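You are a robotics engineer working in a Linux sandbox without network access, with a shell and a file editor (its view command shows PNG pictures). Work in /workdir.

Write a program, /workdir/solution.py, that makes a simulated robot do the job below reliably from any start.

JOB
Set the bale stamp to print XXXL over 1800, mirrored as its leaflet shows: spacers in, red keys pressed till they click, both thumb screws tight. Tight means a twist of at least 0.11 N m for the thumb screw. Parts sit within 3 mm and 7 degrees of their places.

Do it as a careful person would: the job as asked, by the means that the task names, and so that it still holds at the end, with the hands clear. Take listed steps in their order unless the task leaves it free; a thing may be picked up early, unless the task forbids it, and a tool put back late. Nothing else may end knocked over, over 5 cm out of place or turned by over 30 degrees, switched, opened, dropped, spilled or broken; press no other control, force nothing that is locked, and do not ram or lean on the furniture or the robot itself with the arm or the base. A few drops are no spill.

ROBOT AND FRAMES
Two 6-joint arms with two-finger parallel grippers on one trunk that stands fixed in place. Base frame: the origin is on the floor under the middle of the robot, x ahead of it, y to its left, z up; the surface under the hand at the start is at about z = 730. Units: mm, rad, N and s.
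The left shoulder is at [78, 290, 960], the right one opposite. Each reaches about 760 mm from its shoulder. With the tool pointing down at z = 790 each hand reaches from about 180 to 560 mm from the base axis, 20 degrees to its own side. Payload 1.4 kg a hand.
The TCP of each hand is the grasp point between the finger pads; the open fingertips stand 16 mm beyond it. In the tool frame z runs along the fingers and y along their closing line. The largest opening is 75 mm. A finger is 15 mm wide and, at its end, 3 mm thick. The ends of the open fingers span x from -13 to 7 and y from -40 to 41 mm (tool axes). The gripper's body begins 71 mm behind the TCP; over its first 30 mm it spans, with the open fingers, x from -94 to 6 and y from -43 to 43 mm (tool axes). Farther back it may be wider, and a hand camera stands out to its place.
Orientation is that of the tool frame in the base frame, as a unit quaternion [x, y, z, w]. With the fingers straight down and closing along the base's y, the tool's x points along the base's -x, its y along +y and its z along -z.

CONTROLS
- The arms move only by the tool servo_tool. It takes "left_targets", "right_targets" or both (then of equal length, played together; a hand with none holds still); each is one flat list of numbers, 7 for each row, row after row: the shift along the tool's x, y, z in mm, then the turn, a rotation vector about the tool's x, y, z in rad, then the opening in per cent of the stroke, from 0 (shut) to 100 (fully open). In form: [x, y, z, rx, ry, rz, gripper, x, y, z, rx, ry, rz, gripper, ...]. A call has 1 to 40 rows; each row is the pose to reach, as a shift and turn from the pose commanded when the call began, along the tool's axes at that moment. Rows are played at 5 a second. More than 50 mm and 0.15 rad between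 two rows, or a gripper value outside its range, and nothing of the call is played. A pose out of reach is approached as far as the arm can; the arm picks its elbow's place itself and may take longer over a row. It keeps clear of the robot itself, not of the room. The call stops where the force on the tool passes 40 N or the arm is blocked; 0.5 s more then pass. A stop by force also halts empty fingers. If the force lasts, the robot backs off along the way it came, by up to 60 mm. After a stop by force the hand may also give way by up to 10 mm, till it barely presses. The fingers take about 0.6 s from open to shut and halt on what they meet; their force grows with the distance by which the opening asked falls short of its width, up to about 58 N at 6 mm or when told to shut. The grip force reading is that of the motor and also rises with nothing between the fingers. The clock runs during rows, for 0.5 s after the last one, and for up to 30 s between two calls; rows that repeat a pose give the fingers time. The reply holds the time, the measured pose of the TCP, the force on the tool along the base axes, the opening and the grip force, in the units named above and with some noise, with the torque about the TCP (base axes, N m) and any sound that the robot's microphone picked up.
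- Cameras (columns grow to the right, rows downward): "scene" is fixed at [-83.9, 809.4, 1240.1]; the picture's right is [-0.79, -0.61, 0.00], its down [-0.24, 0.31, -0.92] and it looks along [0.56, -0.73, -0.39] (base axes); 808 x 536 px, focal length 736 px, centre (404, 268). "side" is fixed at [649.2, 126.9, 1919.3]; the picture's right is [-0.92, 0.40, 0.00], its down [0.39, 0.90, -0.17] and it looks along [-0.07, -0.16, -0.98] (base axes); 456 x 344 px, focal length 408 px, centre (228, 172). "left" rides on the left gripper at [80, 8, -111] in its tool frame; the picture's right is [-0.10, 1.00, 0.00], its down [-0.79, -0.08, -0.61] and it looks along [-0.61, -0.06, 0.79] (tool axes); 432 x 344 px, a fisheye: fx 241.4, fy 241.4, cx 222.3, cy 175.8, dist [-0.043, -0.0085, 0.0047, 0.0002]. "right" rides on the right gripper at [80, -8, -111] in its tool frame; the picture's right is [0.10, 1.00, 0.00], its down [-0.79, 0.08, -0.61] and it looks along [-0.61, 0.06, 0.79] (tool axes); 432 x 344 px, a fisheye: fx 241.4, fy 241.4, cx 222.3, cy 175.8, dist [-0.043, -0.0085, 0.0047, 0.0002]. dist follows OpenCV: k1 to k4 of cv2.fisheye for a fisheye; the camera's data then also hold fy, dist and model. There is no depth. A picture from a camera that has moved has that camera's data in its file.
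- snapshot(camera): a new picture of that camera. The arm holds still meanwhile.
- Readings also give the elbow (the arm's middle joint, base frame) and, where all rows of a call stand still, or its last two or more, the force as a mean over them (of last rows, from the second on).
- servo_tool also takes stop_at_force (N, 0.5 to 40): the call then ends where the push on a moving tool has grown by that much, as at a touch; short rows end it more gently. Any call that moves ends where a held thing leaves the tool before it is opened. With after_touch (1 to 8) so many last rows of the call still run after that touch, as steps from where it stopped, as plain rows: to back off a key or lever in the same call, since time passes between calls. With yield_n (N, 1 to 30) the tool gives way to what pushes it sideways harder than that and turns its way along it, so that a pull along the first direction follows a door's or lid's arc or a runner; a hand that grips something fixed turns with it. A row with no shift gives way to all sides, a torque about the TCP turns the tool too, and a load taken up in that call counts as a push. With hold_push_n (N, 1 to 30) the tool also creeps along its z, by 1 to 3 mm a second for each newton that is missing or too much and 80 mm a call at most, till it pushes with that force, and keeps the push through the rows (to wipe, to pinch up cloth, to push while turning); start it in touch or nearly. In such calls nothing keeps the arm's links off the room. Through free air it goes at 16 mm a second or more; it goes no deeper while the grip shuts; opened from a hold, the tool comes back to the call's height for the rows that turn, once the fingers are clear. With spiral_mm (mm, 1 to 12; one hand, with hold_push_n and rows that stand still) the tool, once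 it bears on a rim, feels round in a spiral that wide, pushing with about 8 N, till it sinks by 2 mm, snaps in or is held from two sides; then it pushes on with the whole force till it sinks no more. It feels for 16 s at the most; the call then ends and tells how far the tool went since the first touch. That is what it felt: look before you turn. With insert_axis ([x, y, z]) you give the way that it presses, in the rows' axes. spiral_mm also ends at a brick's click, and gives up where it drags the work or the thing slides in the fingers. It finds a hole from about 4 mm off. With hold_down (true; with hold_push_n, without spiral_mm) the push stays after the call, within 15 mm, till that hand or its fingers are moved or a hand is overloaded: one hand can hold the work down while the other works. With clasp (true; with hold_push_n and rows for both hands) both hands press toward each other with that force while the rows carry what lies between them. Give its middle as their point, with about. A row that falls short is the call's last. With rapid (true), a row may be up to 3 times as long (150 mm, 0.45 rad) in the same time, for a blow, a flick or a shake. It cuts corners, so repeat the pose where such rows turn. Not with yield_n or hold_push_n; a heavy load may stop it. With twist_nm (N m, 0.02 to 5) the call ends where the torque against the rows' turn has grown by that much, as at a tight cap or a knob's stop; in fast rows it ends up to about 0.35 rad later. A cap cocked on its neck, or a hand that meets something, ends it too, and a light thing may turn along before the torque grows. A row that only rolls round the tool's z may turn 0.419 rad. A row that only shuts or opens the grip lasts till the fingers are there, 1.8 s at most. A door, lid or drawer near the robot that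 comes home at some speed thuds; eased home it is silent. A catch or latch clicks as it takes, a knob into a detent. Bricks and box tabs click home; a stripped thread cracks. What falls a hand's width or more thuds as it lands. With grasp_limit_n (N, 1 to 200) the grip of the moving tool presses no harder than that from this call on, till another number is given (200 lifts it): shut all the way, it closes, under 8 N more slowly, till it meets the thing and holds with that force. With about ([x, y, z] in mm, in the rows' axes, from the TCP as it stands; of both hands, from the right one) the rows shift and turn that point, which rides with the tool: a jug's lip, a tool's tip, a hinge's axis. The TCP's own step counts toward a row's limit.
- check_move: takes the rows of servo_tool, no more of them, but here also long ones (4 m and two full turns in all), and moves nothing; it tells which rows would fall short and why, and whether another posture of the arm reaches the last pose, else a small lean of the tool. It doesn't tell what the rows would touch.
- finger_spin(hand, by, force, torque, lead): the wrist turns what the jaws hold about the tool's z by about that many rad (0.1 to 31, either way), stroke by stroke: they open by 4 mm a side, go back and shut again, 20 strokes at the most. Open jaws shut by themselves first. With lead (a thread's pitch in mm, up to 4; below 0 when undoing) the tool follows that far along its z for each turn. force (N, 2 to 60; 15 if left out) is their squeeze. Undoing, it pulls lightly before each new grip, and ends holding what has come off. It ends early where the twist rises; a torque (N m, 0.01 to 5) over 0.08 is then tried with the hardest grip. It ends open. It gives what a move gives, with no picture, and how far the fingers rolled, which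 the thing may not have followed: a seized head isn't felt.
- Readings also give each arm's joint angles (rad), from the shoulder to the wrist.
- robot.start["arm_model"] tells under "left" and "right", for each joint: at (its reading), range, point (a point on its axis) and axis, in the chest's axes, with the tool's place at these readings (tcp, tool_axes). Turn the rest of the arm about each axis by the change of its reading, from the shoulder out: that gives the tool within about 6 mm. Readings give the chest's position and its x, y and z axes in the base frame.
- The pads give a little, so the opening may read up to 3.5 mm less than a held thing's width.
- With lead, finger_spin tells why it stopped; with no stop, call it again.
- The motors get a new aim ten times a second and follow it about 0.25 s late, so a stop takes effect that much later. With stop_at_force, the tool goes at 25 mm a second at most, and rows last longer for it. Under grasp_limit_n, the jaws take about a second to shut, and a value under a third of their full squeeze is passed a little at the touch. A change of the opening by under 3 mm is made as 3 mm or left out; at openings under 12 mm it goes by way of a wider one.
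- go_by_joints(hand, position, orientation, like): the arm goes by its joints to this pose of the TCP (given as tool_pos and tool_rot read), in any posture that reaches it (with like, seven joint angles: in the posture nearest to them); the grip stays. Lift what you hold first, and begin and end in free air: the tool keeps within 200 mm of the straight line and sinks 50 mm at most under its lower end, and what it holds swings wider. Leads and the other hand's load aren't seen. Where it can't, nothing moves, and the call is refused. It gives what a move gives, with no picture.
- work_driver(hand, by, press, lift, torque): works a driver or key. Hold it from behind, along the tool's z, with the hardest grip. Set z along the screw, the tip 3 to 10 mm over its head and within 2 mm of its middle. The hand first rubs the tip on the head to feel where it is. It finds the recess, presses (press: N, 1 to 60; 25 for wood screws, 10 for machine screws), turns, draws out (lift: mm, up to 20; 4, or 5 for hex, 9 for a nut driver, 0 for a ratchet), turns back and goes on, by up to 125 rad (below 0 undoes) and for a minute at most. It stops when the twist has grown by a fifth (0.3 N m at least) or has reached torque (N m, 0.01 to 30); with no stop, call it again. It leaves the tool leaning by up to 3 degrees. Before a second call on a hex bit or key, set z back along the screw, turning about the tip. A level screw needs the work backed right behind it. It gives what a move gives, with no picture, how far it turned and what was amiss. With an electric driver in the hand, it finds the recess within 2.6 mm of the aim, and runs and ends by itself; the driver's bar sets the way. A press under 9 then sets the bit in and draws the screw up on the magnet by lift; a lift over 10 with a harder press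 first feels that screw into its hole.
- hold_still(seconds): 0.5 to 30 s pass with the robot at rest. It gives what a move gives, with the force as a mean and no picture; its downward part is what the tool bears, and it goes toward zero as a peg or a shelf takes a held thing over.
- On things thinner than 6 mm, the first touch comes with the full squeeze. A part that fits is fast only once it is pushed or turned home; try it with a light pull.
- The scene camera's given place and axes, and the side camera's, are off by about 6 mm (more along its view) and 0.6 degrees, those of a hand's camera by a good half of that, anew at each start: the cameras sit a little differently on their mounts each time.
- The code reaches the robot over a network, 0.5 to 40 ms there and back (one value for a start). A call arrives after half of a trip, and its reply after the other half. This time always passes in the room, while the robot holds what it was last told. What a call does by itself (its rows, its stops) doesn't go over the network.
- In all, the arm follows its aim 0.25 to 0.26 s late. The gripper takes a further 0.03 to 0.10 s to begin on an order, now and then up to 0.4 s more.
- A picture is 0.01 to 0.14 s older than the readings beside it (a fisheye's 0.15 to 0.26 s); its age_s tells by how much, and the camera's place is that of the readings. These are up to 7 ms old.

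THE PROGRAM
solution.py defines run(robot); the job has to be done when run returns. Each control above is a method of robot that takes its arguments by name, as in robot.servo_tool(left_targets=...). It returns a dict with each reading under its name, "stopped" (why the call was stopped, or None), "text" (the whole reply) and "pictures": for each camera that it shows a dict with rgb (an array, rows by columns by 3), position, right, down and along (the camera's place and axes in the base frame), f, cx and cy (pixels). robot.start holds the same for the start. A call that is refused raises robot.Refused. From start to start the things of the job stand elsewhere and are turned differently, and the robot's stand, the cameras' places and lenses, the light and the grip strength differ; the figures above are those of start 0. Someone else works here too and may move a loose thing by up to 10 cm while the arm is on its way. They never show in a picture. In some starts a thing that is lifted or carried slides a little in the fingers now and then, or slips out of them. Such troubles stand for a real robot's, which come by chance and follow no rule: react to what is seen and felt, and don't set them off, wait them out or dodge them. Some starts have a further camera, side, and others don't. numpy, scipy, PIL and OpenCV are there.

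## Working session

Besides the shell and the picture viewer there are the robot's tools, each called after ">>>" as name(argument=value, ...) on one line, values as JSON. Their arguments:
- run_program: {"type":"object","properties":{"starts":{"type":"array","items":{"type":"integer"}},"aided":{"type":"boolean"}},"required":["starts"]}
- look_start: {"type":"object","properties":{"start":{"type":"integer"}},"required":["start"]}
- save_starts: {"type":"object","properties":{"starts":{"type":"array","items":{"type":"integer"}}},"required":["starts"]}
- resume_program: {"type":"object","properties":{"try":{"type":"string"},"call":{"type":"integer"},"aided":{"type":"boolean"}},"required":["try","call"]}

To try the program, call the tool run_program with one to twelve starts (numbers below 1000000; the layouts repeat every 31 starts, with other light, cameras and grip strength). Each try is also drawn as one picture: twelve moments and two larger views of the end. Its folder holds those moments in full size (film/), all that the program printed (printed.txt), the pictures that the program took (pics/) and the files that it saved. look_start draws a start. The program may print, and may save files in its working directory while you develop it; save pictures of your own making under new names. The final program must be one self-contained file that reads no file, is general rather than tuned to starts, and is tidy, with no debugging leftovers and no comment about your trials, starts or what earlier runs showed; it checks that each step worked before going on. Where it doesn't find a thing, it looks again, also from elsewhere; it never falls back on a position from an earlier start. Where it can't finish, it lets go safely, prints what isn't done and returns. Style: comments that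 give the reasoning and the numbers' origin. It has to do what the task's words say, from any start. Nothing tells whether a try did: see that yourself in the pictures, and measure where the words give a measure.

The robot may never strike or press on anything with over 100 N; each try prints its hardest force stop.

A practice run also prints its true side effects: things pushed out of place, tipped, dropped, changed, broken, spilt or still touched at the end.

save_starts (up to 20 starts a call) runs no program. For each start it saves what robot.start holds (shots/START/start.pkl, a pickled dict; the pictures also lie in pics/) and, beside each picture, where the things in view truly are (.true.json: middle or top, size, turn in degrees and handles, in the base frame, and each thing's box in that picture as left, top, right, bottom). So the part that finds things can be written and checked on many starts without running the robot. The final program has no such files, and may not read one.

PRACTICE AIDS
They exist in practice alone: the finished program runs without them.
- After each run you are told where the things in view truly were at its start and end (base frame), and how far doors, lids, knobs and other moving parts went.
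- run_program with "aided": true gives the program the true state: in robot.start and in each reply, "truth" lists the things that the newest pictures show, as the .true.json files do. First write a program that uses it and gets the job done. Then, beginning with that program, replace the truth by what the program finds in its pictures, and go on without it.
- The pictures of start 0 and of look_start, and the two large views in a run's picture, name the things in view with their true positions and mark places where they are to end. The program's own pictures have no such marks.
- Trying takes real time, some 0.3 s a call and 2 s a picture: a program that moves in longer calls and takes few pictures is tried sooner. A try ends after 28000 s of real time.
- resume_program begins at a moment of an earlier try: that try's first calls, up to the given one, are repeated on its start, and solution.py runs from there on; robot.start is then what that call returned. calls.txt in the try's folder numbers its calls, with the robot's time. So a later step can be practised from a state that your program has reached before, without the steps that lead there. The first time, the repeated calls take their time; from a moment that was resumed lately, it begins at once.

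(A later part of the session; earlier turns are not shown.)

```bash
cd /workdir && cat src/e_parts.py
```

```text
# ======================================================================================
# The loose parts. A part's frame lies in its middle, with z out of its face, y toward the
# top of its sign and x along the row; set in the holder, it has the holder's axes.
# ======================================================================================

DEPTH, RELIEF = 22.0, 2.0  # all blocks are as deep as a channel; the signs stand proud
TYPE_WIDTH = {"X": 20, "L": 18, "1": 15, "8": 20, "0": 22, "7": 17, "M": 23}
# The 24 ways in which a block can lie with its edges along given axes.
TURNS = np.round(Rotation.create_group("O").as_matrix())
FACES = [np.round(R) for R in (np.eye(3), rx(np.pi / 2), ry(np.pi / 2), rx(-np.pi / 2),
                               ry(-np.pi / 2), rx(np.pi))]


class Shape:
    """A stack of prisms, each given as (anticlockwise polygon, lower z, upper z), and points
    along their edges with the edge's direction and the normals of the two faces there."""

    def __init__(self, material, size, prisms):
        self.material, self.size = material, np.array(size, float)
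        self.round = len(prisms[0][0]) > 4
        self.corners = np.vstack([p + z * UP for p, *ends in prisms for z in ends])
        if not self.round:
            self.corners = CORNERS * size
        rows = []
        for polygon, low, high in prisms:
            ahead = np.roll(polygon, -1, 0)
            sides = unit(np.cross(ahead - polygon, UP))
            for a, b, side, before in zip(polygon, ahead, sides, np.roll(sides, 1, 0)):
                for ends, other in (((a + low * UP, b + low * UP), -UP),
                                    ((a + high * UP, b + high * UP), UP),
                                    ((a + low * UP, a + high * UP), before)):
                    rows += [((p + q) / 2, q - p, side, other)
                             for p, q in cut(ends, 4, False, 0 if self.round else 1)]
        self.points, self.along, *self.normals = np.swapaxes(rows, 0, 1)
        self.outward = unit(self.normals[0] + self.normals[1])
        self.sharp = (self.normals[0] * self.normals[1]).sum(1) < 0.5


def block(material, width, height, relief=0.0):
    outline = np.array(rectangle(-width / 2, width / 2, -DEPTH / 2, DEPTH / 2, 0))
    return Shape(material, (width, DEPTH, height), [(outline, -height / 2, height / 2 - relief)])


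SHAPES = {kind: block("wood", width, 24, RELIEF) for kind, width in TYPE_WIDTH.items()}
SHAPES["spacer"], SHAPES["key"] = block("slate", 16, 21), block("red", 14, 22)
# Stand-ins for a type whose sign has not been seen yet.
SHAPES["wide"], SHAPES["narrow"] = block("wood", 21, 22), block("wood", 16.5, 22)
SHAPES["screw"] = Shape("brass", (24, 24, 22), [(circle((0, 0, 0), 12.2, 12), 2, 11),
                                                (circle((0, 0, 0), 2.6, 6), -11, -3)])
SHAPES["stand"] = Shape("wood", (22, 22, 14), [(circle((0, 0, 0), 11.2, 12), -7, 7)])
SCREW_HEAD = (pose([0, 0, 4.5]), (21, 21, 13))  # what can hide the shank: head and collar


def likeness(view, shape, poses, boxes):
    """How well the shape's edges show in the view for each of the poses (n, 4, 4).

    Returns summed scores and their summed weights. An edge scores up to 1 by the step in
    colour across it; the outline also by having the shape's material on its inside only.
    """
    R, eye = poses[:, :3, :3], view.C[:3, 3]
    own_eye = np.einsum("nji,nj->ni", R, eye - poses[:, :3, 3])[:, None]
    sight = unit(own_eye - shape.points)
    facing = np.array([(sight * normal).sum(2) for normal in shape.normals])
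    outline = (facing.min(0) < 0) & (facing.max(0) > 0)
    # A face seen at a glancing angle is too narrow for its two edges to be told apart.
    weight = outline + 0.6 * shape.sharp * ramp(facing.min(0), 0.1, 0.25)
    if shape is SHAPES["screw"]:
        shank = shape.points[:, 2] < 0
        toward = shape.points[shank] + sight[:, shank] * np.arange(-24, 25, 6)[:, None, None, None]
        weight[:, shank] *= box_distance(toward, *SCREW_HEAD).min(0) > 1
    n, m = np.nonzero(weight)
    points, along, outward = (np.einsum("kij,kj->ki", R[n], a[m])
                              for a in (shape.points, shape.along, shape.outward))
    points += poses[n, :3, 3]
    pixels = view.project(points)
    J = slopes(view.project, poses[0, :3, 3])
    across = along @ J.T @ [[0, 1], [-1, 0]]
    weight = weight[n, m] * norm(across, axis=1) * sample(view.free, pixels, cv2.INTER_NEAREST)
    for T, size in boxes:
        weight *= ray_box(eye, points - eye, T, np.asarray(size) - 0.6) > 1
    across = unit(across) * np.sign((across * (outward @ J.T)).sum(1))[:, None]
    step = norm(sample(view.rgb, pixels + across) - sample(view.rgb, pixels - across), axis=1)
    faint = np.interp(sample(view.grey, pixels), (40, 100), (11, 20))  # all steps shrink in shade
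    inside, outside = (sample(view.materials[shape.material], pixels + k * across) for k in (-2, 2))
    if shape.material in ("wood", "brass"):
        inside = np.maximum(inside, 0.8 * sample(view.glare, pixels - 2 * across))
    score = step / (step + faint) * (0.4 + 0.6 * inside)
    score = np.where(outline[n, m], 0.7 * score + 0.3 * (inside - outside), score)
    return np.bincount(n, score * weight, len(poses)), np.bincount(n, weight, len(poses))


def rating(views, shape, poses, boxes):
    """The mean score of the shape's edges over all the views, for each of the poses."""
    totals = np.zeros((2, len(poses)))
    for view in views:
        way = np.linspace(poses[0, :3, 3], view.C[:3, 3], 40)
        near = [box for box in boxes if box_distance(way, *box).min() < 22]
        totals += likeness(view, shape, poses, near)
    # A few pixels of edge prove nothing, hence the 15 that count as misses.
    return totals[0] / (totals[1] + 15)


def evolve(rate, poses, sigma, spreads=(1, 1, 0.6, 0.35, 0.2, 0.1), brood=120):
    """The best pose near the given ones, and its rating. Each round jolts the best so far by
    a share of sigma (three shifts and three turns)."""
    rng, scores = np.random.default_rng(0), rate(poses)
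    for spread in spreads:
        best = np.argsort(-scores)[:2 + int(8 * spread)]
        young, jolts = poses[rng.choice(best, brood)], rng.normal(size=(brood, 6)) * sigma * spread
        young[:, :3, 3] += jolts[:, :3]
        young[:, :3, :3] = Rotation.from_rotvec(jolts[:, 3:]).as_matrix() @ young[:, :3, :3]
        poses, scores = np.vstack([poses[best], young]), np.r_[scores[best], rate(young)]
    return poses[scores.argmax()], scores.max()


def resting(shape, R, place, level):
    """The pose of the shape, turned by R, with its lowest corner on that level."""
    return pose([place[0], place[1], level - (shape.corners @ R[2]).min()], R)


def settled(shape, T):
    """The pose in which a part comes to rest that is let go on the board at the pose T."""
    R = T[:3, :3]
    if shape.round and abs(R[2, 2]) < 0.9:
        upward = unit(UP - R[2, 2] * R[:, 2])
    else:
        upward = R[:, np.abs(R[2]).argmax()]
    axis = np.cross(upward * np.sign(upward[2]), UP)
    return resting(shape, from_rotvec(unit(axis) * np.arcsin(norm(axis))) @ R, T[:3, 3], 0)


SLIDING = np.array([1.5, 1.5, 0, 0, 0, 6 * DEG])
TUMBLING = np.array([1.5, 1.5, 1.5, 6 * DEG, 6 * DEG, 6 * DEG])
# The ways in which each material's things can rest. A screw stands on its tip or its head,
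# lies on its rim, or leans on rim and tip at 52 degrees.
RESTS = {"wood": [("wide", 0), ("narrow", 0), ("narrow", 90), ("stand", 0)],
         "slate": [("spacer", 0), ("spacer", 90)],
         "red": [("key", 0), ("key", 90)],
         "brass": [("screw", 0), ("screw", 52), ("screw", 90), ("screw", 180)]}

BY_SCORE = operator.attrgetter("score")


class Part:
    def __init__(self, kind, T, score):
        self.kind, self.T, self.score = kind, T, score
        self.seat = None  # its number among the SEATS, once it is set
        self.fast = False  # a key that has clicked, or a screw that is tight
        self.doubtful = kind in ("wide", "narrow")  # its sign or the sign's turn is not known yet

    @property
    def shape(self):
        return SHAPES[self.kind]

    @property
    def place(self):
        return self.T[:3, 3]

    @property
    def box(self):
        return self.T, self.shape.size

    @property
    def foot(self):
        return apply(self.T, self.shape.corners)[:, 2].min()

    def refitted(self, views, boxes, sigma=SLIDING):
        """The pose near its own that best fits the views, and that pose's rating."""
        return evolve(lambda poses: rating(views, self.shape, poses, boxes), self.T[None], sigma)


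def shares(views, points, boxes):
    """For each material, the share of the views that show it at the points."""
    totals, count = {name: 0.0 for name in views[0].materials}, 0.0
    for view in views:
        pixels = view.project(points)
        weight = view.sees(points, boxes) * ramp(norm(points - view.C[:3, 3], axis=-1), 600, 330)
        weight = weight * (1 - sample(view.glare, pixels))
        count = count + weight
        for name, image in view.materials.items():
            totals[name] = totals[name] + weight * sample(image, pixels)
    return {name: total / (count + 0.1) for name, total in totals.items()}, count


def find_blobs(views, boxes, holder):
    """Spots (strength, material, place) where a part may lie: on and around the board, and
    at two heights over the holder.

    A point inside a part shows its material from every side; a point beside it does not.
    """
    ground = level_points(np.arange(-440, 441, 2.5), np.arange(-270, 291, 2.5), 13)
    ground[~on_board(ground), 2] += TABLE_Z
    blobs = []
    for points in [ground] + [apply(holder, level_points(np.arange(-120, 190, 2.5), np.arange(-70, 71, 2.5), z))
                              for z in (WALL_TOP + 3, WALL_TOP + 21)]:
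        share, count = shares(views, points, boxes)
        for material in RESTS:
            solid = share[material] ** 3
            spot = blurred(solid, 2.2) - 0.9 * blurred(solid, 7)
            peaks = (spot >= cv2.dilate(spot, np.ones((9, 9)))) & (spot > (0.2 if material == "slate" else 0.15))
            blobs += [(strength * min(seen, 3) / 3 - norm(off_board(place)) / 200, material, place)
                      for strength, seen, place in zip(spot[peaks], count[peaks], points[peaks])]
    return sorted(blobs, key=lambda blob: -blob[0])


def best_views(views, place, boxes, count=5):
    seeing = [view for view in views if view.sees(place + (CORNERS + UP / 2) * [12, 12, 6], boxes).mean() > 0.6]
    return sorted(seeing, key=lambda view: norm(view.C[:3, 3] - place))[:count]


def fit_blob(views, rests, place, levels, boxes):
    """The part, in one of the rests and on one of the levels, that best explains the views."""
    fits = []
    for (kind, tilt), level in itertools.product(rests, levels):
        shape = SHAPES[kind]
        yaws = np.arange(0, 360 if shape.round else 180, 360 if shape.round and tilt % 180 == 0 else 15)
        seeds = [resting(shape, rz(yaw * DEG) @ ry(tilt * DEG), place[:2] + shift, level)
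                 for yaw in yaws for shift in itertools.product((-3, 0, 3), repeat=2)]
        fits.append(Part(kind, *evolve(lambda poses: rating(views, shape, poses, boxes),
                                       np.array(seeds), SLIDING, (1, 0.6, 0.35, 0.15), 60)))
    return max(fits, key=BY_SCORE)


def fit_leaning(views, material, place, boxes, solids):
    """Like fit_blob, for a part that may lean on something in any pose, but not sink into the
    solids. With twice as many unknowns it fits anything a little better, hence the handicap."""
    def rate(shape, poses):
        points = np.swapaxes(poses[:, :3, :3] @ shape.points[::3].T + poses[:, :3, 3:], 1, 2)
        sunk = -np.min([box_distance(points, *solid).min(1) for solid in solids], 0)
        return rating(views, shape, poses, boxes) - 0.04 * np.maximum(sunk, 1)

    rng = np.random.default_rng(0)
    seeds = np.array([pose(place + rng.normal(size=3) * [2, 2, 4], R)
                      for R in Rotation.from_quat(rng.normal(size=(1500, 4))).as_matrix()])
    fits = [Part(kind, *evolve(functools.partial(rate, SHAPES[kind]), seeds, TUMBLING,
                               (1.5, 1.5, 1, 1, 0.7, 0.5, 0.3, 0.2), 200))
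            for kind in dict(RESTS[material]) if kind != "stand"]
    return max(fits, key=BY_SCORE)


# The strokes of the mirrored signs, in mm on the type's face; they are 2.4 mm wide.
RING = circle((0, 0, 0), 1, 16)[[*range(16), 0], :2]
STROKES = {"X": [[(-6, -6.8), (6, 6.8)], [(-6, 6.8), (6, -6.8)]],
           "L": [[(5, 6.8), (5, -6.8), (-5, -6.8)]],
           "1": [[(-1.9, -6.8), (-1.9, 6.8), (3.5, 3.4)]],
           "7": [[(4.6, 6.8), (-4.6, 6.8), (1.5, -6.8)]],
           "M": [[(-7.6, -6.8), (-7.6, 6.8), (0, -1.2), (7.6, 6.8), (7.6, -6.8)]],
           "0": [RING * 6.75],
           "8": [RING * [4.8, 3.4] + [0, y] for y in (-3.4, 3.4)]}


def sign_template(kind):
    """The sign at 2 pixels a mm, as a camera blurs it, with zero mean and unit deviation."""
    canvas = np.ones((240, 240), np.float32)
    cv2.polylines(canvas, [np.round(np.array(s) * 10 + 119.5).astype(np.int32) for s in STROKES[kind]],
                  False, 0, 24)
    half = min(TYPE_WIDTH[kind] - 3, 18)
    template = blurred(canvas, 9)[2::5, 2::5][24 - 18:24 + 18, 24 - half:24 + half]
    return (template - template.mean()) / template.std()


# By sign and quarter turn; turns that look the same are left out.
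TEMPLATES = {(kind, quarters): np.rot90(sign_template(kind), -quarters).copy()
             for kind in STROKES for quarters in range({"0": 1, "8": 2, "X": 2}.get(kind, 4))}


def read_face(views, face, boxes):
    """How well the face at that pose (z outward) shows each sign in each of four turns, as
    {(kind, quarter turns): correlation}, and how finely it was seen, in pixels a mm."""
    steps = np.arange(-11.75, 12, 0.5)
    points = apply(face, level_points(steps, steps))
    scores, total, finest = dict.fromkeys(TEMPLATES, 0.0), 1e-9, 0.0
    for view in views:
        toward = view.C[:3, 3] - face[:3, 3]
        fineness = view.focal[0] * (toward @ face[:3, 2]) / (toward @ toward)
        seen = view.sees(points, boxes).astype(np.float32)
        if fineness < 0.25 or seen[10:-10, 10:-10].mean() < 0.7:
            continue
        weight = (fineness * seen[10:-10, 10:-10].mean()) ** 4
        total, finest = total + weight, max(finest, weight**0.25)
        patch = sample(view.rgb[..., 0], view.project(points), cv2.INTER_CUBIC)
        patch = (patch / np.average(patch[8:-8, 8:-8] + 1, weights=seen[8:-8, 8:-8]) - 1) * seen
        for sign, template in TEMPLATES.items():
            even = np.full(template.shape, 1 / template.size, np.float32)
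            product, mean, square = (cv2.matchTemplate(*pair, cv2.TM_CCORR) for pair in (
                (patch, template * even), (patch, even), (patch**2, even)))
            # The grain of bare wood varies by under a tenth; that much is not a sign.
            scores[sign] += weight * (product / np.sqrt(square - mean**2 + 0.1**2)).max()
    return {sign: score / total for sign, score in scores.items()}, finest


def face_poses(part):
    """The poses (z outward) of the middles of the part's faces, but for the one it lies on."""
    faces = [part.T @ pose(R[:, 2] * part.shape.size / 2, R) for R in FACES]
    return [face for face in faces if face[2, 2] > -0.5]


def read_sign(part, views, boxes):
    """Gives a stand-in its kind and true pose if one of its faces clearly shows a sign.

    Otherwise returns its faces, each as (fineness of the best view, best correlation, pose).
    """
    faces, signs = [], []
    for face in face_poses(part):
        scores, fineness = read_face(views, face, boxes)
        faces.append((fineness, max(scores.values()), face))
        signs += [(score, kind, face[:3, :3] @ rz(quarters * np.pi / 2))
                  for (kind, quarters), score in scores.items() if fineness > 0.5]
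    signs.sort(key=lambda sign: -sign[0])
    # True signs correlate by 0.8 or more, bare faces by under 0.65. As a 1 is much like a
    # piece of an L or M, and an X like a turned X, the block's width has a say too.
    if not signs or signs[0][0] < 0.7:
        return faces
    rivals = []
    for score, kind, R in signs[:3]:
        T, fit = Part(kind, resting(SHAPES[kind], R, part.place, part.foot), 0).refitted(views, boxes)
        rivals.append((score + 1.5 * fit, kind, T, fit))
    rivals.sort(key=lambda rival: -rival[0])
    if rivals[0][0] - rivals[1][0] < 0.08:
        return faces
    _, part.kind, part.T, part.score = rivals[0]
    part.doubtful = part.kind == "0"
    return []


def nought_upright(view, T):
    """The evidence, about 1 for and -1 against, that a nought has the pose T and not one that
    is turned by a quarter.

    Its block is square and its ring round, so only the wood tells: inside the ring the grain's
    hue changes by 1.8 % a mm, along a line at 27 degrees to the row."""
    ways, radii = circle((0, 0, 0), 1, 48), np.arange(3.5, 9.6, 0.1)
    for _ in range(4):  # centres T on the ring
        pixels = view.project(apply(T, ways[:, None] * radii[:, None] + 11 * UP))
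        red = sample(view.rgb[..., 0], pixels, cv2.INTER_CUBIC)
        wood = np.minimum(red[:, :25].max(1), red[:, -25:].max(1))
        ink = np.maximum((0.3 * red.min(1) + 0.7 * wood)[:, None] - red, 1e-6)
        radius = ink @ radii / ink.sum(1)
        T = T @ pose(2 * radius @ ways / len(ways))
    spots = np.vstack([ways * r for r in (1.2, 2.0, 2.7)])
    red, _, blue = np.log(sample(view.rgb, view.project(apply(T, spots + 10 * UP))).T + 8)
    along, across, _ = np.abs(2 * (red - blue) @ spots @ rz(27 * DEG)) / (spots**2).sum()
    return np.clip((along - across) / 0.014, -1.2, 1.2) if radius.std() < 0.25 else 0.0


def off_board(place):
    """The way from the board's nearest point to the place; zero on the board."""
    return np.r_[place[:2] - np.clip(place[:2], -BOARD_HALF, BOARD_HALF), 0]


def likeliest_top(part):
    """A plain block's pose, with its z out of the face that is most likely its top.

    One that lies beside the board has toppled off it, so its top points away from the board.
    """
    away = unit(off_board(part.place))
    poses = [part.T @ pose(R=rx(k * np.pi / 2)) for k in range(4)]
    T = max(poses, key=lambda T: T[:3, 2] @ (away + 0.7 * UP))
    return resting(part.shape, T[:3, :3], part.place, part.foot)
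```

```bash
cd /workdir && cat src/h_bench.py
```

```text
# ======================================================================================
# Looking and getting about
# ======================================================================================

HEADINGS = np.arange(24) * 15 * DEG
TRAVEL_Z = 75.0  # a carried part then passes 10 mm over a screw that stands in the holder
# What there is to find: ten types (two are spares) and the screws' two wooden stands, and two
# each of spacers, keys and screws.
STOCK = {"wood": 12, "slate": 2, "red": 2, "brass": 2}
BYSTANDERS = ("7", "M", "stand")  # no part of the job; they stay where they are
CONVINCING = 0.45  # true parts rate 0.5 to 0.75; pieces of other things rate less
BEYOND_DOUBT = 0.6  # a find that rates less gets a closer look
HOLDER_FOUND = 0.32  # a true fit matches over 0.37 of the holder's edges, a false one under 0.26
GLIMPSED = 0.38  # the same for a single view, in which the fingers may hide some edges


class Bench:
    """The robot's two arms and all that they have seen."""

    def __init__(self, robot):
        self.robot = robot
        views = [View(p) for name, p in robot.start["pictures"].items() if name != "side"]
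        self.board, _ = find_board(views, 740)
        self.arms = [Arm(robot, hand, self.board) for hand in SIDE]
        self.arms[1].other, self.arms[0].other = self.arms
        self.holder, self.parts, self.working = None, [], None
        self.fixed = HeightMap().add(*BOARD_BOX)
        self.pictures = 0
        self.tours = 0
        self.stale = True  # whether things may lie otherwise than self.parts says
        self.suspects = []  # places where a part was not as it had seemed

    # ---- What is in the way ----

    def lying(self, *without):
        return [part for part in self.parts
                if part not in without and all(part is not arm.part for arm in self.arms)]

    def slabs(self):
        return [(arm.base(arm.errors) @ SLAB[arm.hand][0], SLAB[arm.hand][1]) for arm in self.arms]

    def boxes(self, *without, holder=True):
        """Boxes around all that can hide a part or be in a hand's way."""
        boxes = [BOARD_BOX, *self.slabs()] + [part.box for part in self.lying(*without)]
        return boxes + (holder_boxes(self.holder) if holder and self.holder is not None else [])

    def obstacles(self, *without, holder=True):
        heights = self.fixed.copy()
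        for box in self.boxes(*without, holder=holder):
            heights.add(*box)
        return heights

    def bare_heights(self):
        return functools.reduce(lambda heights, box: heights.add(*box), self.boxes(), HeightMap())

    # ---- Getting about ----

    def way(self, arm, T):
        """Joint readings for a way up, across and down to T, as low as is clear of things."""
        if not arm.exact:
            if arm.tool[2, 3] < TRAVEL_Z - 10:
                arm.move(raised(arm.tool, TRAVEL_Z - arm.tool[2, 3]))
            arm.synchronise()
        start, points, heights = arm.tool, hand_points(arm.hand, arm.opening, 6), self.obstacles()
        if arm.part:
            points = np.vstack([points, apply(arm.held, CORNERS * (arm.part.shape.size + 6))])
        for level in TRAVEL_Z + np.array([0, 35, 70, 105]):
            A, B = (raised(P, max(level - P[2, 3], 0)) for P in (start, T))
            across = arm.swing(A, B)
            if heights.headroom(np.array([arm.tool_at(q) for q in across]), points).min() > 0:
                break
        return arm.line(start, A, 15) + across + (arm.line(B, T) if B[2, 3] > T[2, 3] else [])

    def park(self, arm):
        """Takes the hand up and out to its own side."""
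        arm.local = np.eye(4)
        arm.play(self.way(arm, inv(self.board) @ tool_pose([340, -380 * SIDE[arm.hand], 900], 0)))

    def go(self, arm, T, **options):
        """Takes the tool to a pose in free air, with the other arm out of its way."""
        if self.working is not arm:
            self.park(arm.other)
            self.working = arm
        arm.local = np.eye(4)
        for attempt in range(3):
            if attempt == 2:
                self.park(arm)  # from there the way is another one
            if norm(arm.land(T, way=self.way(arm, raised(T, 12)), **options)) < 8 and arm.exact:
                return
        raise Trouble(f"the {arm.hand} hand did not get to its place")

    # ---- Looking ----

    def locate(self, view, holder_mm):
        """Finds where the view was taken from and where it shows the holder."""
        view.C, spread = view.arm.expected_camera(view.q)
        holder = fit_camera(view, spread, self.holder, holder_mm, self.boxes(holder=False))
        view.arm.learn(view)
        if view.holder_share > HOLDER_FOUND:
            self.put_holder(holder)
        if holder is not None:
            # The holder's metal has the hue of slate; against it, only darkness tells.
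            metal = np.any([view.outline(apply(T, CORNERS * size)) for T, size in holder_boxes(self.holder)], 0)
            view.materials["slate"] = np.minimum(view.materials["slate"],
                                                 1 - grown(metal, 2) * ramp(view.grey, 100, 135))

    def put_holder(self, holder):
        for part in self.parts:
            if part.seat is not None:
                part.T = holder @ inv(self.holder) @ part.T
        self.holder = holder

    def look(self, arm, holder_mm=2.0):
        """A located view from the arm's camera. Notes if a loose part is gone from its place."""
        view = View(self.robot.snapshot(camera=arm.hand)["pictures"][arm.hand])
        view.arm, view.q, view.opening, view.number = arm, arm.q, arm.width, self.pictures
        self.pictures += 1
        view.free &= ~grown(gripper_mask(view, arm.mount(), arm.width), 2 if arm.sightings else 9)
        beside_fingers = view.free
        if arm.part:
            view.free = view.free & ~grown(view.outline(apply(arm.held, arm.part.shape.corners), arm.mount()), 4)
        self.locate(view, holder_mm)
        for part in self.lying():
            inside = apply(part.T, part.shape.corners[:24] * 0.6)
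            if (part.seat is None and norm(view.C[:3, 3] - part.place) < 350
                    and view.sees(inside, self.boxes(part)).all()):
                own, bare, glare = (sample(image, view.project(inside)).mean() for image in (
                    view.materials[part.shape.material], view.materials["bare"], view.glare))
                self.stale |= own < 0.2 and bare - glare > 0.6
                if own < 0.2 and bare - glare > 0.6: say("gone?", part.kind, part.place, own, bare)  # DEV
        view.free = beside_fingers
        return view

    def look_from(self, arm, T):
        """A view from the pose T, or from as near to it as the arm gets."""
        with contextlib.suppress(Trouble):
            self.go(arm, T, opening=STROKE)
        return self.look(arm)

    def viewpoint(self, target, rate, distances, aside=(0.0, -0.6, 0.6), arms=None):
        """The arm and the pose that show the target clear of the fingers and rate best.

        rate takes the camera's places, the headings and the tilts of all candidates."""
        heights, best = self.obstacles(), (-np.inf, None, None)
        turns = list(itertools.product(HEADINGS, np.array([-25, -10, 0, 12, 25, 40, 55]) * DEG))
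        heading, tilt = np.array(turns).T[..., None]
        sights = np.array([unit(np.array([-0.28, a, 1])) * d for a in aside for d in distances])
        for arm in arms or self.arms:
            camera = arm.mount()[:3, 3]
            poses = np.repeat([[tool_pose(target, *turn)] for turn in turns], len(sights), 1)
            poses[..., :3, 3] -= np.einsum("tsij,sj->tsi", poses[..., :3, :3], camera + sights)
            eyes = poses[..., :3, :3] @ camera + poses[..., :3, 3]
            score = rate(eyes, heading, tilt) - 0.1 * (arm is not self.working)
            usable = (np.minimum(arm.ease(poses), arm.ease(raised(poses, 20))) > 0) & (poses[..., 2, 3] > 55)
            for slab in self.slabs():
                usable &= ray_box(target, eyes - target, *slab) > 1
            poses, score = poses[usable], score[usable]
            score[heights.headroom(poses, hand_points(arm.hand, STROKE, 8)) < 10] = -np.inf
            if len(score) and score.max() > best[0]:
                best = (score.max(), arm, poses[score.argmax()])
        return best[1:]

    def close_up(self, target, direction, heading=None):
        """A list with a near view of the target from about that direction; empty if there is none."""
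        def rate(eyes, headings, _):
            turned = 0 if heading is None else np.abs(wrapped(headings - heading, np.pi))
            return unit(eyes - target) @ unit(direction) - norm(eyes - target, axis=-1) / 600 - 0.2 * turned

        arm, T = self.viewpoint(target, rate, (150, 175, 200, 230, 270))
        return [self.look_from(arm, T)] if arm else []

    def tour(self):
        """Views of the whole board and its margin, each spot from several sides, and from
        other sides than on the last tour."""
        views, flip = [], (-1) ** self.tours
        self.tours += 1
        for arm in sorted(self.arms, key=lambda arm: arm is not self.working):
            s, own = SIDE[arm.hand], []
            for x, y, turn in ((85, 0, 0), (85, 150, 45), (250, 150, -30), (250, 0, 60),
                               (250, -150, -45), (85, -150, 30)):
                target = np.array([s * x, y, 0.0])
                _, T = self.viewpoint(
                    target, lambda eyes, heading, tilt: -norm(eyes - target, axis=-1) / 150
                    - np.abs(wrapped(heading - (90 + s * flip * turn) * DEG)) - 1.5 * np.abs(tilt),
                    (280, 330, 380), [0], [arm])
                if T is None:
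                    continue
                own.append(self.look_from(arm, T))
                if len(arm.sightings) in (1, 5):
                    arm.fingers = match_fingers(arm.hand, own)
            views += own
        return views

    # ---- Taking stock ----

    def survey(self):
        """Finds the holder and all parts afresh; what is known of parts that stayed put is kept."""
        views = self.tour()
        holder = find_holder(views)
        if holder is None:
            raise Trouble("the holder was not found")
        self.put_holder(holder)
        # The first views were located before the arm was calibrated, so all are done again.
        for holder_mm in (4, 1):
            for view in views:
                self.locate(view, holder_mm)
        for part in [part for part in self.parts if not self.still_there(part, views)]:
            self.forget(part)
        self.map_clutter(views)
        known, visited = list(self.parts), []
        while self.suspects:
            self.visit(self.suspects.pop(), views, visited)
        self.find_parts(views, visited)
        if any(map(self.missing, STOCK)):
            # Look again from other sides, and from close by at the likeliest spots.
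            views += self.tour()
            for _, place in itertools.islice(self.unexplained(views), 2):
                self.visit(place, views, visited)
            for part in sorted(self.find_parts(views, visited), key=BY_SCORE, reverse=True):
                if self.missing(part.shape.material) and self.vacant(part.place) and not self.on_holder(part.place):
                    self.parts.append(part)
        # From afar a type may look round, but there are only two stands.
        for part in sorted((part for part in self.parts if part.kind == "stand"), key=BY_SCORE)[:-2]:
            self.parts.remove(part)
            self.parts.append(fit_blob(best_views(views, part.place, self.boxes()), RESTS["wood"][:-1],
                                       part.place, [part.foot], self.boxes()))
        self.map_clutter(views)
        self.stale = False
        for part in sorted(self.lying(*known), key=lambda part: part.place[0] * -SIDE[self.working.hand]):
            self.study(part, best_views(views, part.place, self.boxes(part)))
            if part.score < GLIMPSED:
                self.distrust(part)

    def map_clutter(self, views):
        self.fixed = clutter(views, [part.box for part in self.parts] + holder_boxes(self.holder))

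    def visit(self, place, views, visited):
        """Adds a close-up of the place to the views, and says so, unless they have one already."""
        if len(visited) >= 10 or any(norm(place - spot) < 20 for spot in visited):
            return False
        visited.append(place)
        views += self.close_up(place, UP, self.tours * 50 * DEG)
        return True

    def after(self, part):
        """The blocks that follow a seated one in its row."""
        ways = [(other, (other.place - part.place) @ self.holder[:3, :3]) for other in self.parts]
        return [other for other, (x, y, _) in ways
                if None not in (part.seat, other.seat) and not other.shape.round and x < 0 and abs(y) < 5]

    def forget(self, lost):
        """Drops a part from the list. The blocks after it in its row will have to come out."""
        for part in self.after(lost):
            part.seat = None
        self.parts.remove(lost)

    def distrust(self, part):
        """Has the next survey make out anew, from close by, what lies in the part's place."""
        self.forget(part)
        self.suspects.append(part.place)

    def missing(self, material):
        return STOCK[material] - sum(part.shape.material == material for part in self.parts)

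    def on_holder(self, place):
        return min(box_distance(place * [1, 1, 0], *box) for box in holder_boxes(self.holder)) < 5

    def vacant(self, place, margin=4):
        return all(box_distance(place, *part.box) > margin for part in self.parts)

    def unexplained(self, views):
        """Yields the material and the place of each blob that may be a missing part.

        Clear blobs on the board come first, and the search ends when the stock is complete:
        things beyond the board's margin may look much like a part."""
        for _, material, place in find_blobs(views, self.boxes(), self.holder):
            if self.missing(material) and self.vacant(place, 2):
                yield material, place

    def find_parts(self, views, visited):
        """Adds the parts that the views show besides the known ones. Returns the near misses."""
        near_misses = []
        for material, place in self.unexplained(views):
            part = self.explain(views, material, place)
            if part and GLIMPSED < part.score < BEYOND_DOUBT and self.visit(part.place, views, visited):
                part = self.explain(views, material, place)
            if part and part.score > GLIMPSED:
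                (self.parts if part.score > CONVINCING else near_misses).append(part)
        return near_misses

    def still_there(self, part, views):
        boxes = self.boxes(part)
        if part.fast or any(other.fast for other in self.after(part)):
            return True
        if part.seat is not None:
            top = apply(part.T, part.shape.size * (CORNERS * [0.6, 0.6, 0] + UP / 2))
            share, count = shares(views, top, boxes)
            if share[part.shape.material].mean() < 0.6: say("still", part.kind, share[part.shape.material].mean(), count.mean())  # DEV
            return share[part.shape.material].mean() > 0.25 or count.mean() < 0.5
        T, score = part.refitted(best_views(views, part.place, boxes), boxes, SLIDING / 2)
        turn = 0 if part.shape.round else gap(part.T, T)[5]
        return score > CONVINCING and norm(gap(part.T, T)[:3]) < 3.5 and abs(turn) < 10 * DEG

    def explain(self, views, material, place):
        """The part that best explains a blob; None if it is out of sight or a known part."""
        boxes = self.boxes()
        views = best_views(views, place, boxes)
        if not views:
            return None
        around = place + np.vstack([circle((0, 0, 0), radius, 12) for radius in (3, 7, 14)])
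        ground = self.bare_heights().at(around)
        levels = {*np.round(ground[:24]), *[PLATE_TOP] * bool(self.on_holder(place))}
        part = fit_blob(views, RESTS[material], place, levels, boxes)
        if np.ptp(ground) > 1 or self.on_holder(place):
            leaning = fit_leaning(views, material, place, boxes, [BOARD_BOX, *holder_boxes(self.holder)[:2]])
            part = max(part, leaning, key=BY_SCORE)
        # Around a piece of some larger thing, the same material goes on. So it seems to do
        # around a spacer on the holder, but only from the sides where the metal is in shade.
        spill = []
        for view in views:
            outline = view.outline(apply(part.T, part.shape.corners))
            rim = grown(outline, 5) & ~grown(outline, 2)
            spill.append(view.materials[material][rim].sum() / max(rim.sum(), 1))
        part.score -= 0.3 * (min(spill) if self.on_holder(place) else np.median(spill))
        if part.kind in ("spacer", "key"):
            part.T = likeliest_top(part)
        return part if self.vacant(part.place) else None

    def study(self, part, views):
        """Looks at a type from more sides until its sign is read, or none is left to look at."""
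        boxes, tried = self.boxes(part), []
        while part.kind in ("wide", "narrow") and (faces := read_sign(part, views, boxes)):
            away = unit(off_board(part.place))
            untried = [(correlation > 0.65, face[:3, 2] @ (away + 0.3 * UP), face)
                       for fineness, correlation, face in faces
                       if (fineness < 0.6 or correlation > 0.65) and all(face[:3, 2] @ t < 0.7 for t in tried)]
            if not untried:
                # The sign must be on a face that could not be seen, or else underneath.
                fineness, _, face = min(faces, key=lambda f: f[0] - 0.1 * f[2][:3, 2] @ away)
                R = face[:3, :3] if fineness < 0.35 else max(faces, key=lambda f: f[2][2, 2])[2][:3, :3] @ rx(np.pi)
                turn = max(TURNS[TURNS[:, 0, 0] != 0] if part.kind == "narrow" else TURNS,
                           key=lambda turn: part.T[:3, :3] @ turn[:, 2] @ R[:, 2])
                part.T = resting(part.shape, part.T[:3, :3] @ turn, part.place, part.foot)
                return
            tried.append(max(untried, key=lambda face: face[:2])[2][:3, 2])
            views = views + self.close_up(part.place, tried[-1] + 0.8 * UP)
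            part.T, part.score = part.refitted(views, boxes)
        if part.kind == "0" and part.doubtful and part.T[2, 2] > 0.9:
            evidence = []
            while abs(sum(evidence)) < 1.4 and len(evidence) < 5:
                near = self.close_up(part.place, UP, len(evidence) * 75 * DEG)
                part.T, part.score = part.refitted(near or views, boxes, SLIDING / 2)
                evidence.append(sum(nought_upright(view, part.T) for view in near))
            say("ring", np.array(evidence))  # DEV
            part.T, part.doubtful = part.T @ pose(R=rz((sum(evidence) < 0) * np.pi / 2)), False
```

```bash
cd /workdir && cat src/i_plan.py src/j_drag.py
```

```text
# ======================================================================================
# Planning the grips. A part goes into the holder in one transfer if some grip suits both
# ends. Otherwise it is put down on the way: to turn it, to pass it to the other hand, or
# to roll it onto another face by picking it up at one tilt and putting it down at another.
# ======================================================================================

PINCH = np.array([1.0, 0.0, 11.5])  # the middle of the pads' last 10 mm, in the tool frame
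# Beyond these tilts the fingers' heel, or the camera, is lower than the fingertips.
TILTS = np.array([-36, -25, -12, 0, 12, 25, 38, 50]) * DEG
SETTING_HEIGHT = WALL_TOP - PLATE_TOP + 1.5  # fingertips this far up a block clear the walls
HOVER = 40.0  # from this high over a grip, the camera sees the part between the fingers
OFF_MIDDLE = (0, -3, 3.5, -6, 6.5)  # how far ahead of a part's middle the pads may pinch it
QUARTER_TURNED = np.array([[np.argmax((TURNS * (rz(-k * np.pi / 2) @ R)).sum((1, 2))) for R in TURNS]
                           for k in range(4)])

Slot = collections.namedtuple("Slot", "kind T")
Grip = collections.namedtuple("Grip", "cost arm tool opening width")
Transfer = collections.namedtuple("Transfer", "cost grip goal final")  # goal: the part's pose


def pinching(point, heading, tilt):
    """The tool's pose with its pinch over the point and its fingertips down to the point's level."""
    dip = 5 * np.cos(tilt) + 6 * abs(np.sin(tilt))
    return tool_pose(point + dip * UP, heading, tilt) @ pose(-PINCH)


PINCHINGS = np.array([[pinching(np.zeros(3), heading, tilt) for tilt in TILTS] for heading in HEADINGS])


def awkwardness(arm, poses):
    """The cost of working at each pose, in transfers; infinite if it or its approach is out of reach."""
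    ease = np.minimum(arm.ease(poses), arm.ease(raised(poses, 50)))
    strain = np.interp(ease, (0, 0.1, 0.25), (0.7, 0.18, 0), left=np.inf)
    return strain + 0.6 * (1 + poses[..., 2, 2])


def twins(kind):
    """The turns about its z that leave a part of that kind looking the same."""
    count = {"L": 1, "1": 1, "wide": 4, "narrow": 4, "screw": len(HEADINGS)}.get(kind, 2)
    return np.array([pose(R=rz(2 * np.pi * k / count)) for k in range(count)])


def grips(arms, part, heights):
    """All the ways to take hold of the part that are in reach and touch nothing else."""
    shape, R = part.shape, part.T[:3, :3]
    body = apply(part.T, shape.corners[:24])  # all of a block, or the head of a screw
    middle, foot = body.mean(0), apply(part.T, shape.corners)[:, 2].min()
    if not shape.round:
        axis = R[:, np.argmin(np.abs(R[2]))]
        skews = np.abs(wrapped(HEADINGS, np.pi / 2))
    elif abs(R[2, 2]) < 0.95:
        axis, skews = R[:, 2], np.abs(wrapped(HEADINGS, np.pi)) * 3
    else:
        axis, skews = R[:, 0], 0 * HEADINGS
    tools, costs = [], []
    for height, ahead in itertools.product((1.5, 2.5, 5, 8, SETTING_HEIGHT, 15, 19), OFF_MIDDLE):
        bite = body[:, 2].max() - foot - height
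        if bite > 2.4:
            tool = pose([*middle[:2], foot + height], rz(np.arctan2(axis[1], axis[0]))) @ PINCHINGS
            tool[..., :3, 3] += ahead * np.cross(tool[..., :3, 1], UP)
            off_middle = norm(tool[..., :3, :] @ np.r_[PINCH, 1] - middle, axis=-1)
            # A grip on two corners holds too, but the part may twist in it: a last resort.
            cost = off_middle / (8 if shape.round else 40) + (0.9 * (skews > 0.1) + skews)[:, None]
            # Tilted far forward, the fingers reach down with a corner only, which may miss a round head.
            cost += 2 * ramp(bite - 2 * shape.round * ramp(TILTS, 0, TILTS[-1]), 6, 4) + 0.2 * (height < 2)
            tools.append(tool[skews < 0.8].reshape(-1, 4, 4))
            costs.append(cost[skews < 0.8].ravel())
    tools, costs = np.vstack(tools), np.concatenate(costs)
    # Where the slab would hide the part from the hovering camera, it has to be gripped blind.
    sight = np.linspace(middle + 10 * UP, raised(tools, HOVER)[:, :3] @ MOUNT["left"][:, 3], 12)[3:]
    costs += (heights.at(sight) > sight[..., 2]).any(0)
    widths = np.round(np.ptp(tools[:, :3, 1] @ body.T, axis=1))
    found = []
    for arm, width in itertools.product(arms, np.unique(widths)):
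        cost = costs + awkwardness(arm, tools)
        for T in arm.failures:  # what did not work is tried in another way next time
            cost += ramp(norm((tools - T)[:, :3] * [30, 30, 30, 1], axis=(1, 2)), 40, 10)
        left = np.nonzero((widths == width) & np.isfinite(cost))[0]
        # The shutting fingers should not catch a neighbour as well.
        cost[left] += 2 * (heights.headroom(tools[left], hand_points(arm.hand, width - 6, 0)) < 0)
        for play, spare, risk in ((5, 4, 0), (4, 1.5, 0.2), (2.2, 0.3, 0.7)):
            clear = heights.headroom(tools[left], hand_points(arm.hand, width + 2 * play, spare)) > 1
            found += [Grip(cost[i] + risk, arm, tools[i], width + 2 * play, width) for i in left[clear]]
            left = left[~clear]
    return found


def overhang(kind, tools):
    """How far short of its neighbour in the row a block stops because the fingers get there
    first, for the tool's poses in the block's frame. All blocks are about 22 mm high."""
    width, _, height = SHAPES[kind].size
    edges = np.array([(x, 0, z, 1) for z in np.arange(TIP_Z, -10, -1.0)
                      for x in (6.8, np.interp(-z, -FINGER[:, 0], FINGER[:, 1]))]).T
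    below = tools[..., 2, :] @ edges < 22 - height / 2
    return np.where(below, tools[..., 0, :] @ edges - width / 2, 0).max(-1).clip(0)


def setting_costs(arm, slot, tools, heights):
    """The cost of setting a part into its slot with the tool at each of the poses."""
    cost, own = awkwardness(arm, tools), inv(slot.T) @ tools
    # Pressed down, the soft wrist buckles and the fingertips stray away from under it.
    stray = own[..., :2, :3] @ unit(WRIST_TO_TCP)
    if slot.kind == "screw":
        cost[np.abs(own[..., 2, 1]) > 0.05] = np.inf
        cost += 0.5 * norm(stray, axis=-1)
    else:
        # The pads must hold a block by its depth: that lines it up with the channel.
        cost[np.abs(own[..., 1, 1]) < 0.998] = np.inf
        cost += 0.7 * np.maximum(-stray[..., 0], 0)  # toward the rest of the row it does no harm
        cost += (0.5 if slot.kind == "key" else 0.05) * overhang(slot.kind, own)
    usable = np.isfinite(cost)
    room = heights.headroom(tools[usable], hand_points(arm.hand, 32, 1.5))
    cost[usable] += np.where(room > 0.7, (0.4 if slot.kind == "key" else 0.1) * ramp(room, 3.5, 1), np.inf)
    return cost


def parking_costs(arms, heights, keep_off):
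    """Free spots on the board, and the cost of each grip there, by arm, spot, heading and tilt."""
    spots = level_points(np.arange(-280, 281, 35), np.arange(-125, 126, 25)).reshape(-1, 3)
    around = spots[:, None] + np.vstack([circle((0, 0, 0), r, 20) for r in (0, 10, 20, 30)])
    spots = spots[np.maximum(heights.at(around), keep_off.at(around)).max(1) < 1]
    tools = np.array([pose(spot + 8 * UP) @ PINCHINGS for spot in spots])
    costs = np.array([awkwardness(arm, tools) for arm in arms])
    for arm, cost in zip(arms, costs):
        usable = np.isfinite(cost)
        clear = heights.headroom(tools[usable], hand_points(arm.hand, 34, 5)) > 2
        cost[usable] += np.where(clear, 0, np.inf)
    return spots, costs


def costs_to_go(arms, kind, slot, parking, heights):
    """What it still costs to set a part that is put down, by spot, the hand's heading, and
    the part's turn (one of TURNS) relative to that heading. Found by value iteration."""
    shape = SHAPES[kind]
    upright, axis_across = TURNS[:, 2, 2] == 1, TURNS[:, 1, 2] != 0
    held = np.full((len(arms), len(TILTS), len(TURNS)), np.inf)
    for (a, arm), j, ahead in itertools.product(enumerate(arms), np.nonzero(upright)[0], OFF_MIDDLE):
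        own = pose(R=TURNS[j].T) @ pose([ahead, 0, 15 - shape.size[2] / 2]) @ PINCHINGS[0]
        tools = (slot.T @ twins(kind))[:, None] @ own
        held[a, :, j] = np.minimum(held[a, :, j], setting_costs(arm, slot, tools, heights).min(0))
    for _ in range(5):
        pick = (parking[..., None] + held[:, None, None]).min((0, 3)) + 9 * shape.round * axis_across
        to_go = 1 + np.min([np.roll(pick, -6 * k, 1)[..., QUARTER_TURNED[k]] for k in range(4)], 0)
        if shape.round:
            to_go[..., upright] += 1.5  # a screw that is stood on its tip may topple
        put = (parking[..., None] + to_go[:, :, None]).min((1, 2))
        for t, u, quarter in itertools.product(range(len(TILTS)), range(len(TILTS)), (-1, 0, 1)):
            rolled = [np.argmax((TURNS * (ry(quarter * np.pi / 2) @ R)).sum((1, 2))) for R in TURNS]
            slant = slant_cost(TILTS[t] - TILTS[u] - quarter * np.pi / 2)
            held[:, t] = np.minimum(held[:, t], put[:, u, rolled] + slant)
    return np.minimum(to_go, 9)


def slant_cost(angle):
    """The cost of letting go of a part at a slant; from up to 20 degrees it drops onto its face."""
    return np.where(np.abs(angle) < 20 * DEG, 0.5 * (angle / (20 * DEG)) ** 2, np.inf)


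def plan_transfer(arms, part, slot, heights, keep_off=None):
    """The best next transfer of the part toward its slot, or None if it cannot be gripped.

    With a keep_off map the part is only to be put aside, somewhere off that map's heights."""
    options, best = grips(arms, part, heights), Transfer(np.inf, None, None, False)
    goals = slot.T @ twins(part.kind)
    for arm in arms if keep_off is None else []:
        own = [grip for grip in options if grip.arm is arm]
        if own:
            tools = goals[:, None] @ (inv(part.T) @ [grip.tool for grip in own])
            cost = setting_costs(arm, slot, tools, heights) + [grip.cost for grip in own]
            k, i = np.unravel_index(cost.argmin(), cost.shape)
            if cost[k, i] < best.cost:
                best = Transfer(cost[k, i], own[i], goals[k], True)
    if options and best.cost > 1.2:
        spots, parking = parking_costs(arms, heights, keep_off or heights)
        to_go = costs_to_go(arms, part.kind, slot, parking, heights)
        to_go += norm(spots - part.place, axis=1)[:, None, None] / 2000
        best = best_detour(arms, part, options, spots, parking, to_go, heights, best)
    return best if best.grip else None


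def best_detour(arms, part, options, spots, parking, to_go, heights, best):
    """The transfer to a parking spot that beats the best one so far, else that one."""
    @functools.cache
    def put_down(a, t, skew, j):
        cost = parking[a, :, :, t] + np.roll(to_go[..., j], -skew, 1)
        return cost.min(), *np.unravel_index(cost.argmin(), cost.shape)

    skewed = np.array([rz(skew * HEADINGS[1]) @ TURNS for skew in range(6)])
    for grip in sorted(options, key=lambda grip: grip.cost):
        held = inv(grip.tool) @ part.T
        if part.shape.round:
            held = squared(held)
        for t in range(len(TILTS)) if grip.cost + to_go.min() < best.cost else []:
            traces = (skewed * (PINCHINGS[0, t] @ held)[:3, :3]).sum((2, 3))
            skew, j = np.unravel_index(traces.argmax(), traces.shape)
            cost, s, h = put_down(arms.index(grip.arm), t, skew, j)
            cost += grip.cost + slant_cost(np.arccos(min((traces.max() - 1) / 2, 1)))
            if cost < best.cost:
                goal = resting(part.shape, (PINCHINGS[h, t] @ held)[:3, :3], spots[s], 0)
                if heights.headroom(goal @ inv(held), hand_points(grip.arm.hand, grip.opening, 2)) > 1.5:
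                    best = Transfer(cost, grip, goal @ inv(held) @ inv(grip.tool) @ part.T, False)
    return best


def between_pads(part, held, width):
    """The part's pose in the hand once the pads have centred it and squared it up, from its
    pose before and the width that they hold; None if the part cannot be that wide."""
    held, size = pose(held[:3, 3] * [1, 0, 1], held[:3, :3]), part.shape.size
    if part.kind == "spacer" and abs(held[1, 0]) < 0.5 and abs(size[np.abs(held[1, :3]).argmax()] - width) > 0.55:
        held = held @ pose(R=rx(np.pi / 2))  # its height and its depth, 1 mm apart, were mixed up
    leeway = 2.5 if part.kind in ("wide", "narrow") else 1.5
    faces = [k for k in range(3) if abs(held[1, k]) > 0.55 and abs(size[k] - width) < leeway]
    if faces and not part.shape.round:
        normal = max((held[:3, k] * np.sign(held[1, k]) for k in faces), key=lambda normal: normal[1])
        axis = np.cross(normal, [0, 1, 0])
        return nudged(held, np.r_[0, 0, 0, unit(axis) * np.arcsin(norm(axis))])
    return held if abs(np.ptp(apply(held, part.shape.corners[:24])[:, 1]) - width) < 3 else None


def squared(held):
    """A round part's pose in the hand, spun so that its y lies along the closing line."""
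    return held @ pose(R=rz(np.arctan2(-held[1, 0], held[1, 1])))


# ======================================================================================
# Where the holder has to lie. Blocks are set with the hand turned along the rows, and the
# screws are turned with it upright, and both shorten the reach. So a holder that lies far
# off is first drawn nearer, as a person would do.
# ======================================================================================

# The leaflet's rows from the handle's end on, which is the order in which they print.
ROWS = (("X", "X", "X", "L", "spacer", "key"), ("1", "8", "0", "0", "spacer", "key"))
SCREW_ENTERED, SCREW_HOME = 25.7, 20.0  # height of its middle at the thread's start and end
HEAD_GRIP = 6.5 + PINCH[2] - 0.4  # the upright TCP's height over a screw's middle


def longest_run(usable):
    """The first index and the length of the longest run of True in a cyclic array."""
    runs = np.array([np.cumprod(np.roll(usable, -k, -1), -1).sum(-1) for k in range(usable.shape[-1])])
    return runs.argmax(0), runs.max(0)


def holder_costs(arms, holders):
    """How awkward the whole job is with the holder at each of the poses (n, 4, 4)."""
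    cost = 0.0
    for x, y in itertools.product((-48, 0, 45), ROW_Y):
        tools = holders[:, None, None] @ pose([x, y, WALL_TOP + 1.5]) @ PINCHINGS[::12, 3:6]
        each = np.array([awkwardness(arm, tools) for arm in arms])
        cost += np.clip(each.min((0, 2)), 0.1, 2).mean(1) + 3 * np.isinf(each).all((0, 2, 3))
        cost += np.minimum(each.min((2, 3)), 0.6).mean(0)  # if both arms reach, less is passed over
    for x in BOSS_X:
        tools = holders[:, None] @ pose([x, 0, WALL_TOP + 5]) @ PINCHINGS[:, 3]
        # At the arm's full length, an ease of 0.2 rad is only 10 mm of reach.
        stroke = np.max([longest_run(np.minimum(arm.ease(tools), arm.ease(raised(tools, 40))) > 0.2)[1]
                         for arm in arms], 0)
        cost += 0.4 * ramp(stroke, 12, 7) + 8 * ramp(stroke, 8, 4)
    return cost


def plan_drag(arms, holder, fixed, movable):
    """The holder's poses along the best way to where the job is easiest; it has to keep off
    the fixed parts, and each movable one on the way costs a transfer."""
    xs, ys, yaws = np.arange(-60, 131, 10), np.arange(-170, 21, 10), np.arange(-25, 26, 5) * DEG
    steps = np.stack(np.meshgrid(xs, ys, yaws, indexing="ij"), -1)
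    poses = np.array([slid(holder, step) for step in steps.reshape(-1, 3)])

    def room(part):
        corners = inv(poses) @ np.c_[apply(part.T, part.shape.corners) * [1, 1, 0] + 4 * UP,
                                     np.ones(len(part.shape.corners))].T
        return np.min([box_distance(np.swapaxes(corners[:, :3], 1, 2), *box).min(1)
                       for box in (PLATE_BOX, HANDLE_BOX)], 0)

    toll = 0.1 + sum(0.15 * ramp(room(part), 14, 6) + 50 * (room(part) < 5) for part in fixed)
    plate = np.swapaxes(poses[:, :3] @ np.c_[CORNERS * PLATE_BOX[1], np.ones(8)].T, 1, 2)
    toll = toll + 50 * ~on_board(plate, 5).all(1)
    touched = np.array([room(part) < 10 for part in movable], bool).reshape(len(movable), len(poses))
    index = np.arange(len(poses)).reshape(steps.shape[:3])
    edges = []
    for move in itertools.product((-1, 0, 1), repeat=3):
        a, b = (index[tuple(slice(max(k * m, 0), min(k * m, 0) or None) for m in move)].ravel()
                for k in (-1, 1))
        edges.append((toll[b] * norm(move) + 0.4 * (touched[:, b] & ~touched[:, a]).sum(0), a, b))
    weight, a, b = np.concatenate(edges, 1)
    start = norm(steps, axis=-1).argmin()
    length, before = csgraph.dijkstra(csr_matrix((weight, (a.astype(int), b.astype(int)))),
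                                      indices=start, return_predecessors=True)
    way = [np.argmin(length + holder_costs(arms, poses) + 0.5 * (index.ravel() != start))]
    while way[-1] != start:
        way.append(before[way[-1]])
    return poses[way[::-1]], [part for part, hit in zip(movable, touched) if hit[way[:-1]].any()]


def drag_grip(arms, way, heights):
    """The best grip, over the near channel's frame, for taking the holder along that way."""
    best, width = Grip(np.inf, None, None, 0, 0), 2 * FRAME_HALF[1]
    own = HeightMap()
    for box in HOLDER_BOXES:
        own.add(*box)
    for arm, x, heading, tilt in itertools.product(arms, range(-40, 41, 20), (0, np.pi), (0, 12, 25, 38, 48)):
        tool = pinching(np.array([x, ROW_Y[1], PLATE_TOP + 2.5]), heading, tilt * DEG)
        points = hand_points(arm.hand, width + 7, 0.5)
        if own.headroom(tool, points) > 1 and heights.headroom(way @ tool, points).min() > 1:
            cost = awkwardness(arm, way @ tool).max() + abs(x - 15) / 400
            best = min(best, Grip(cost, arm, tool, width + 7, width), key=lambda grip: grip.cost)
    return best
```

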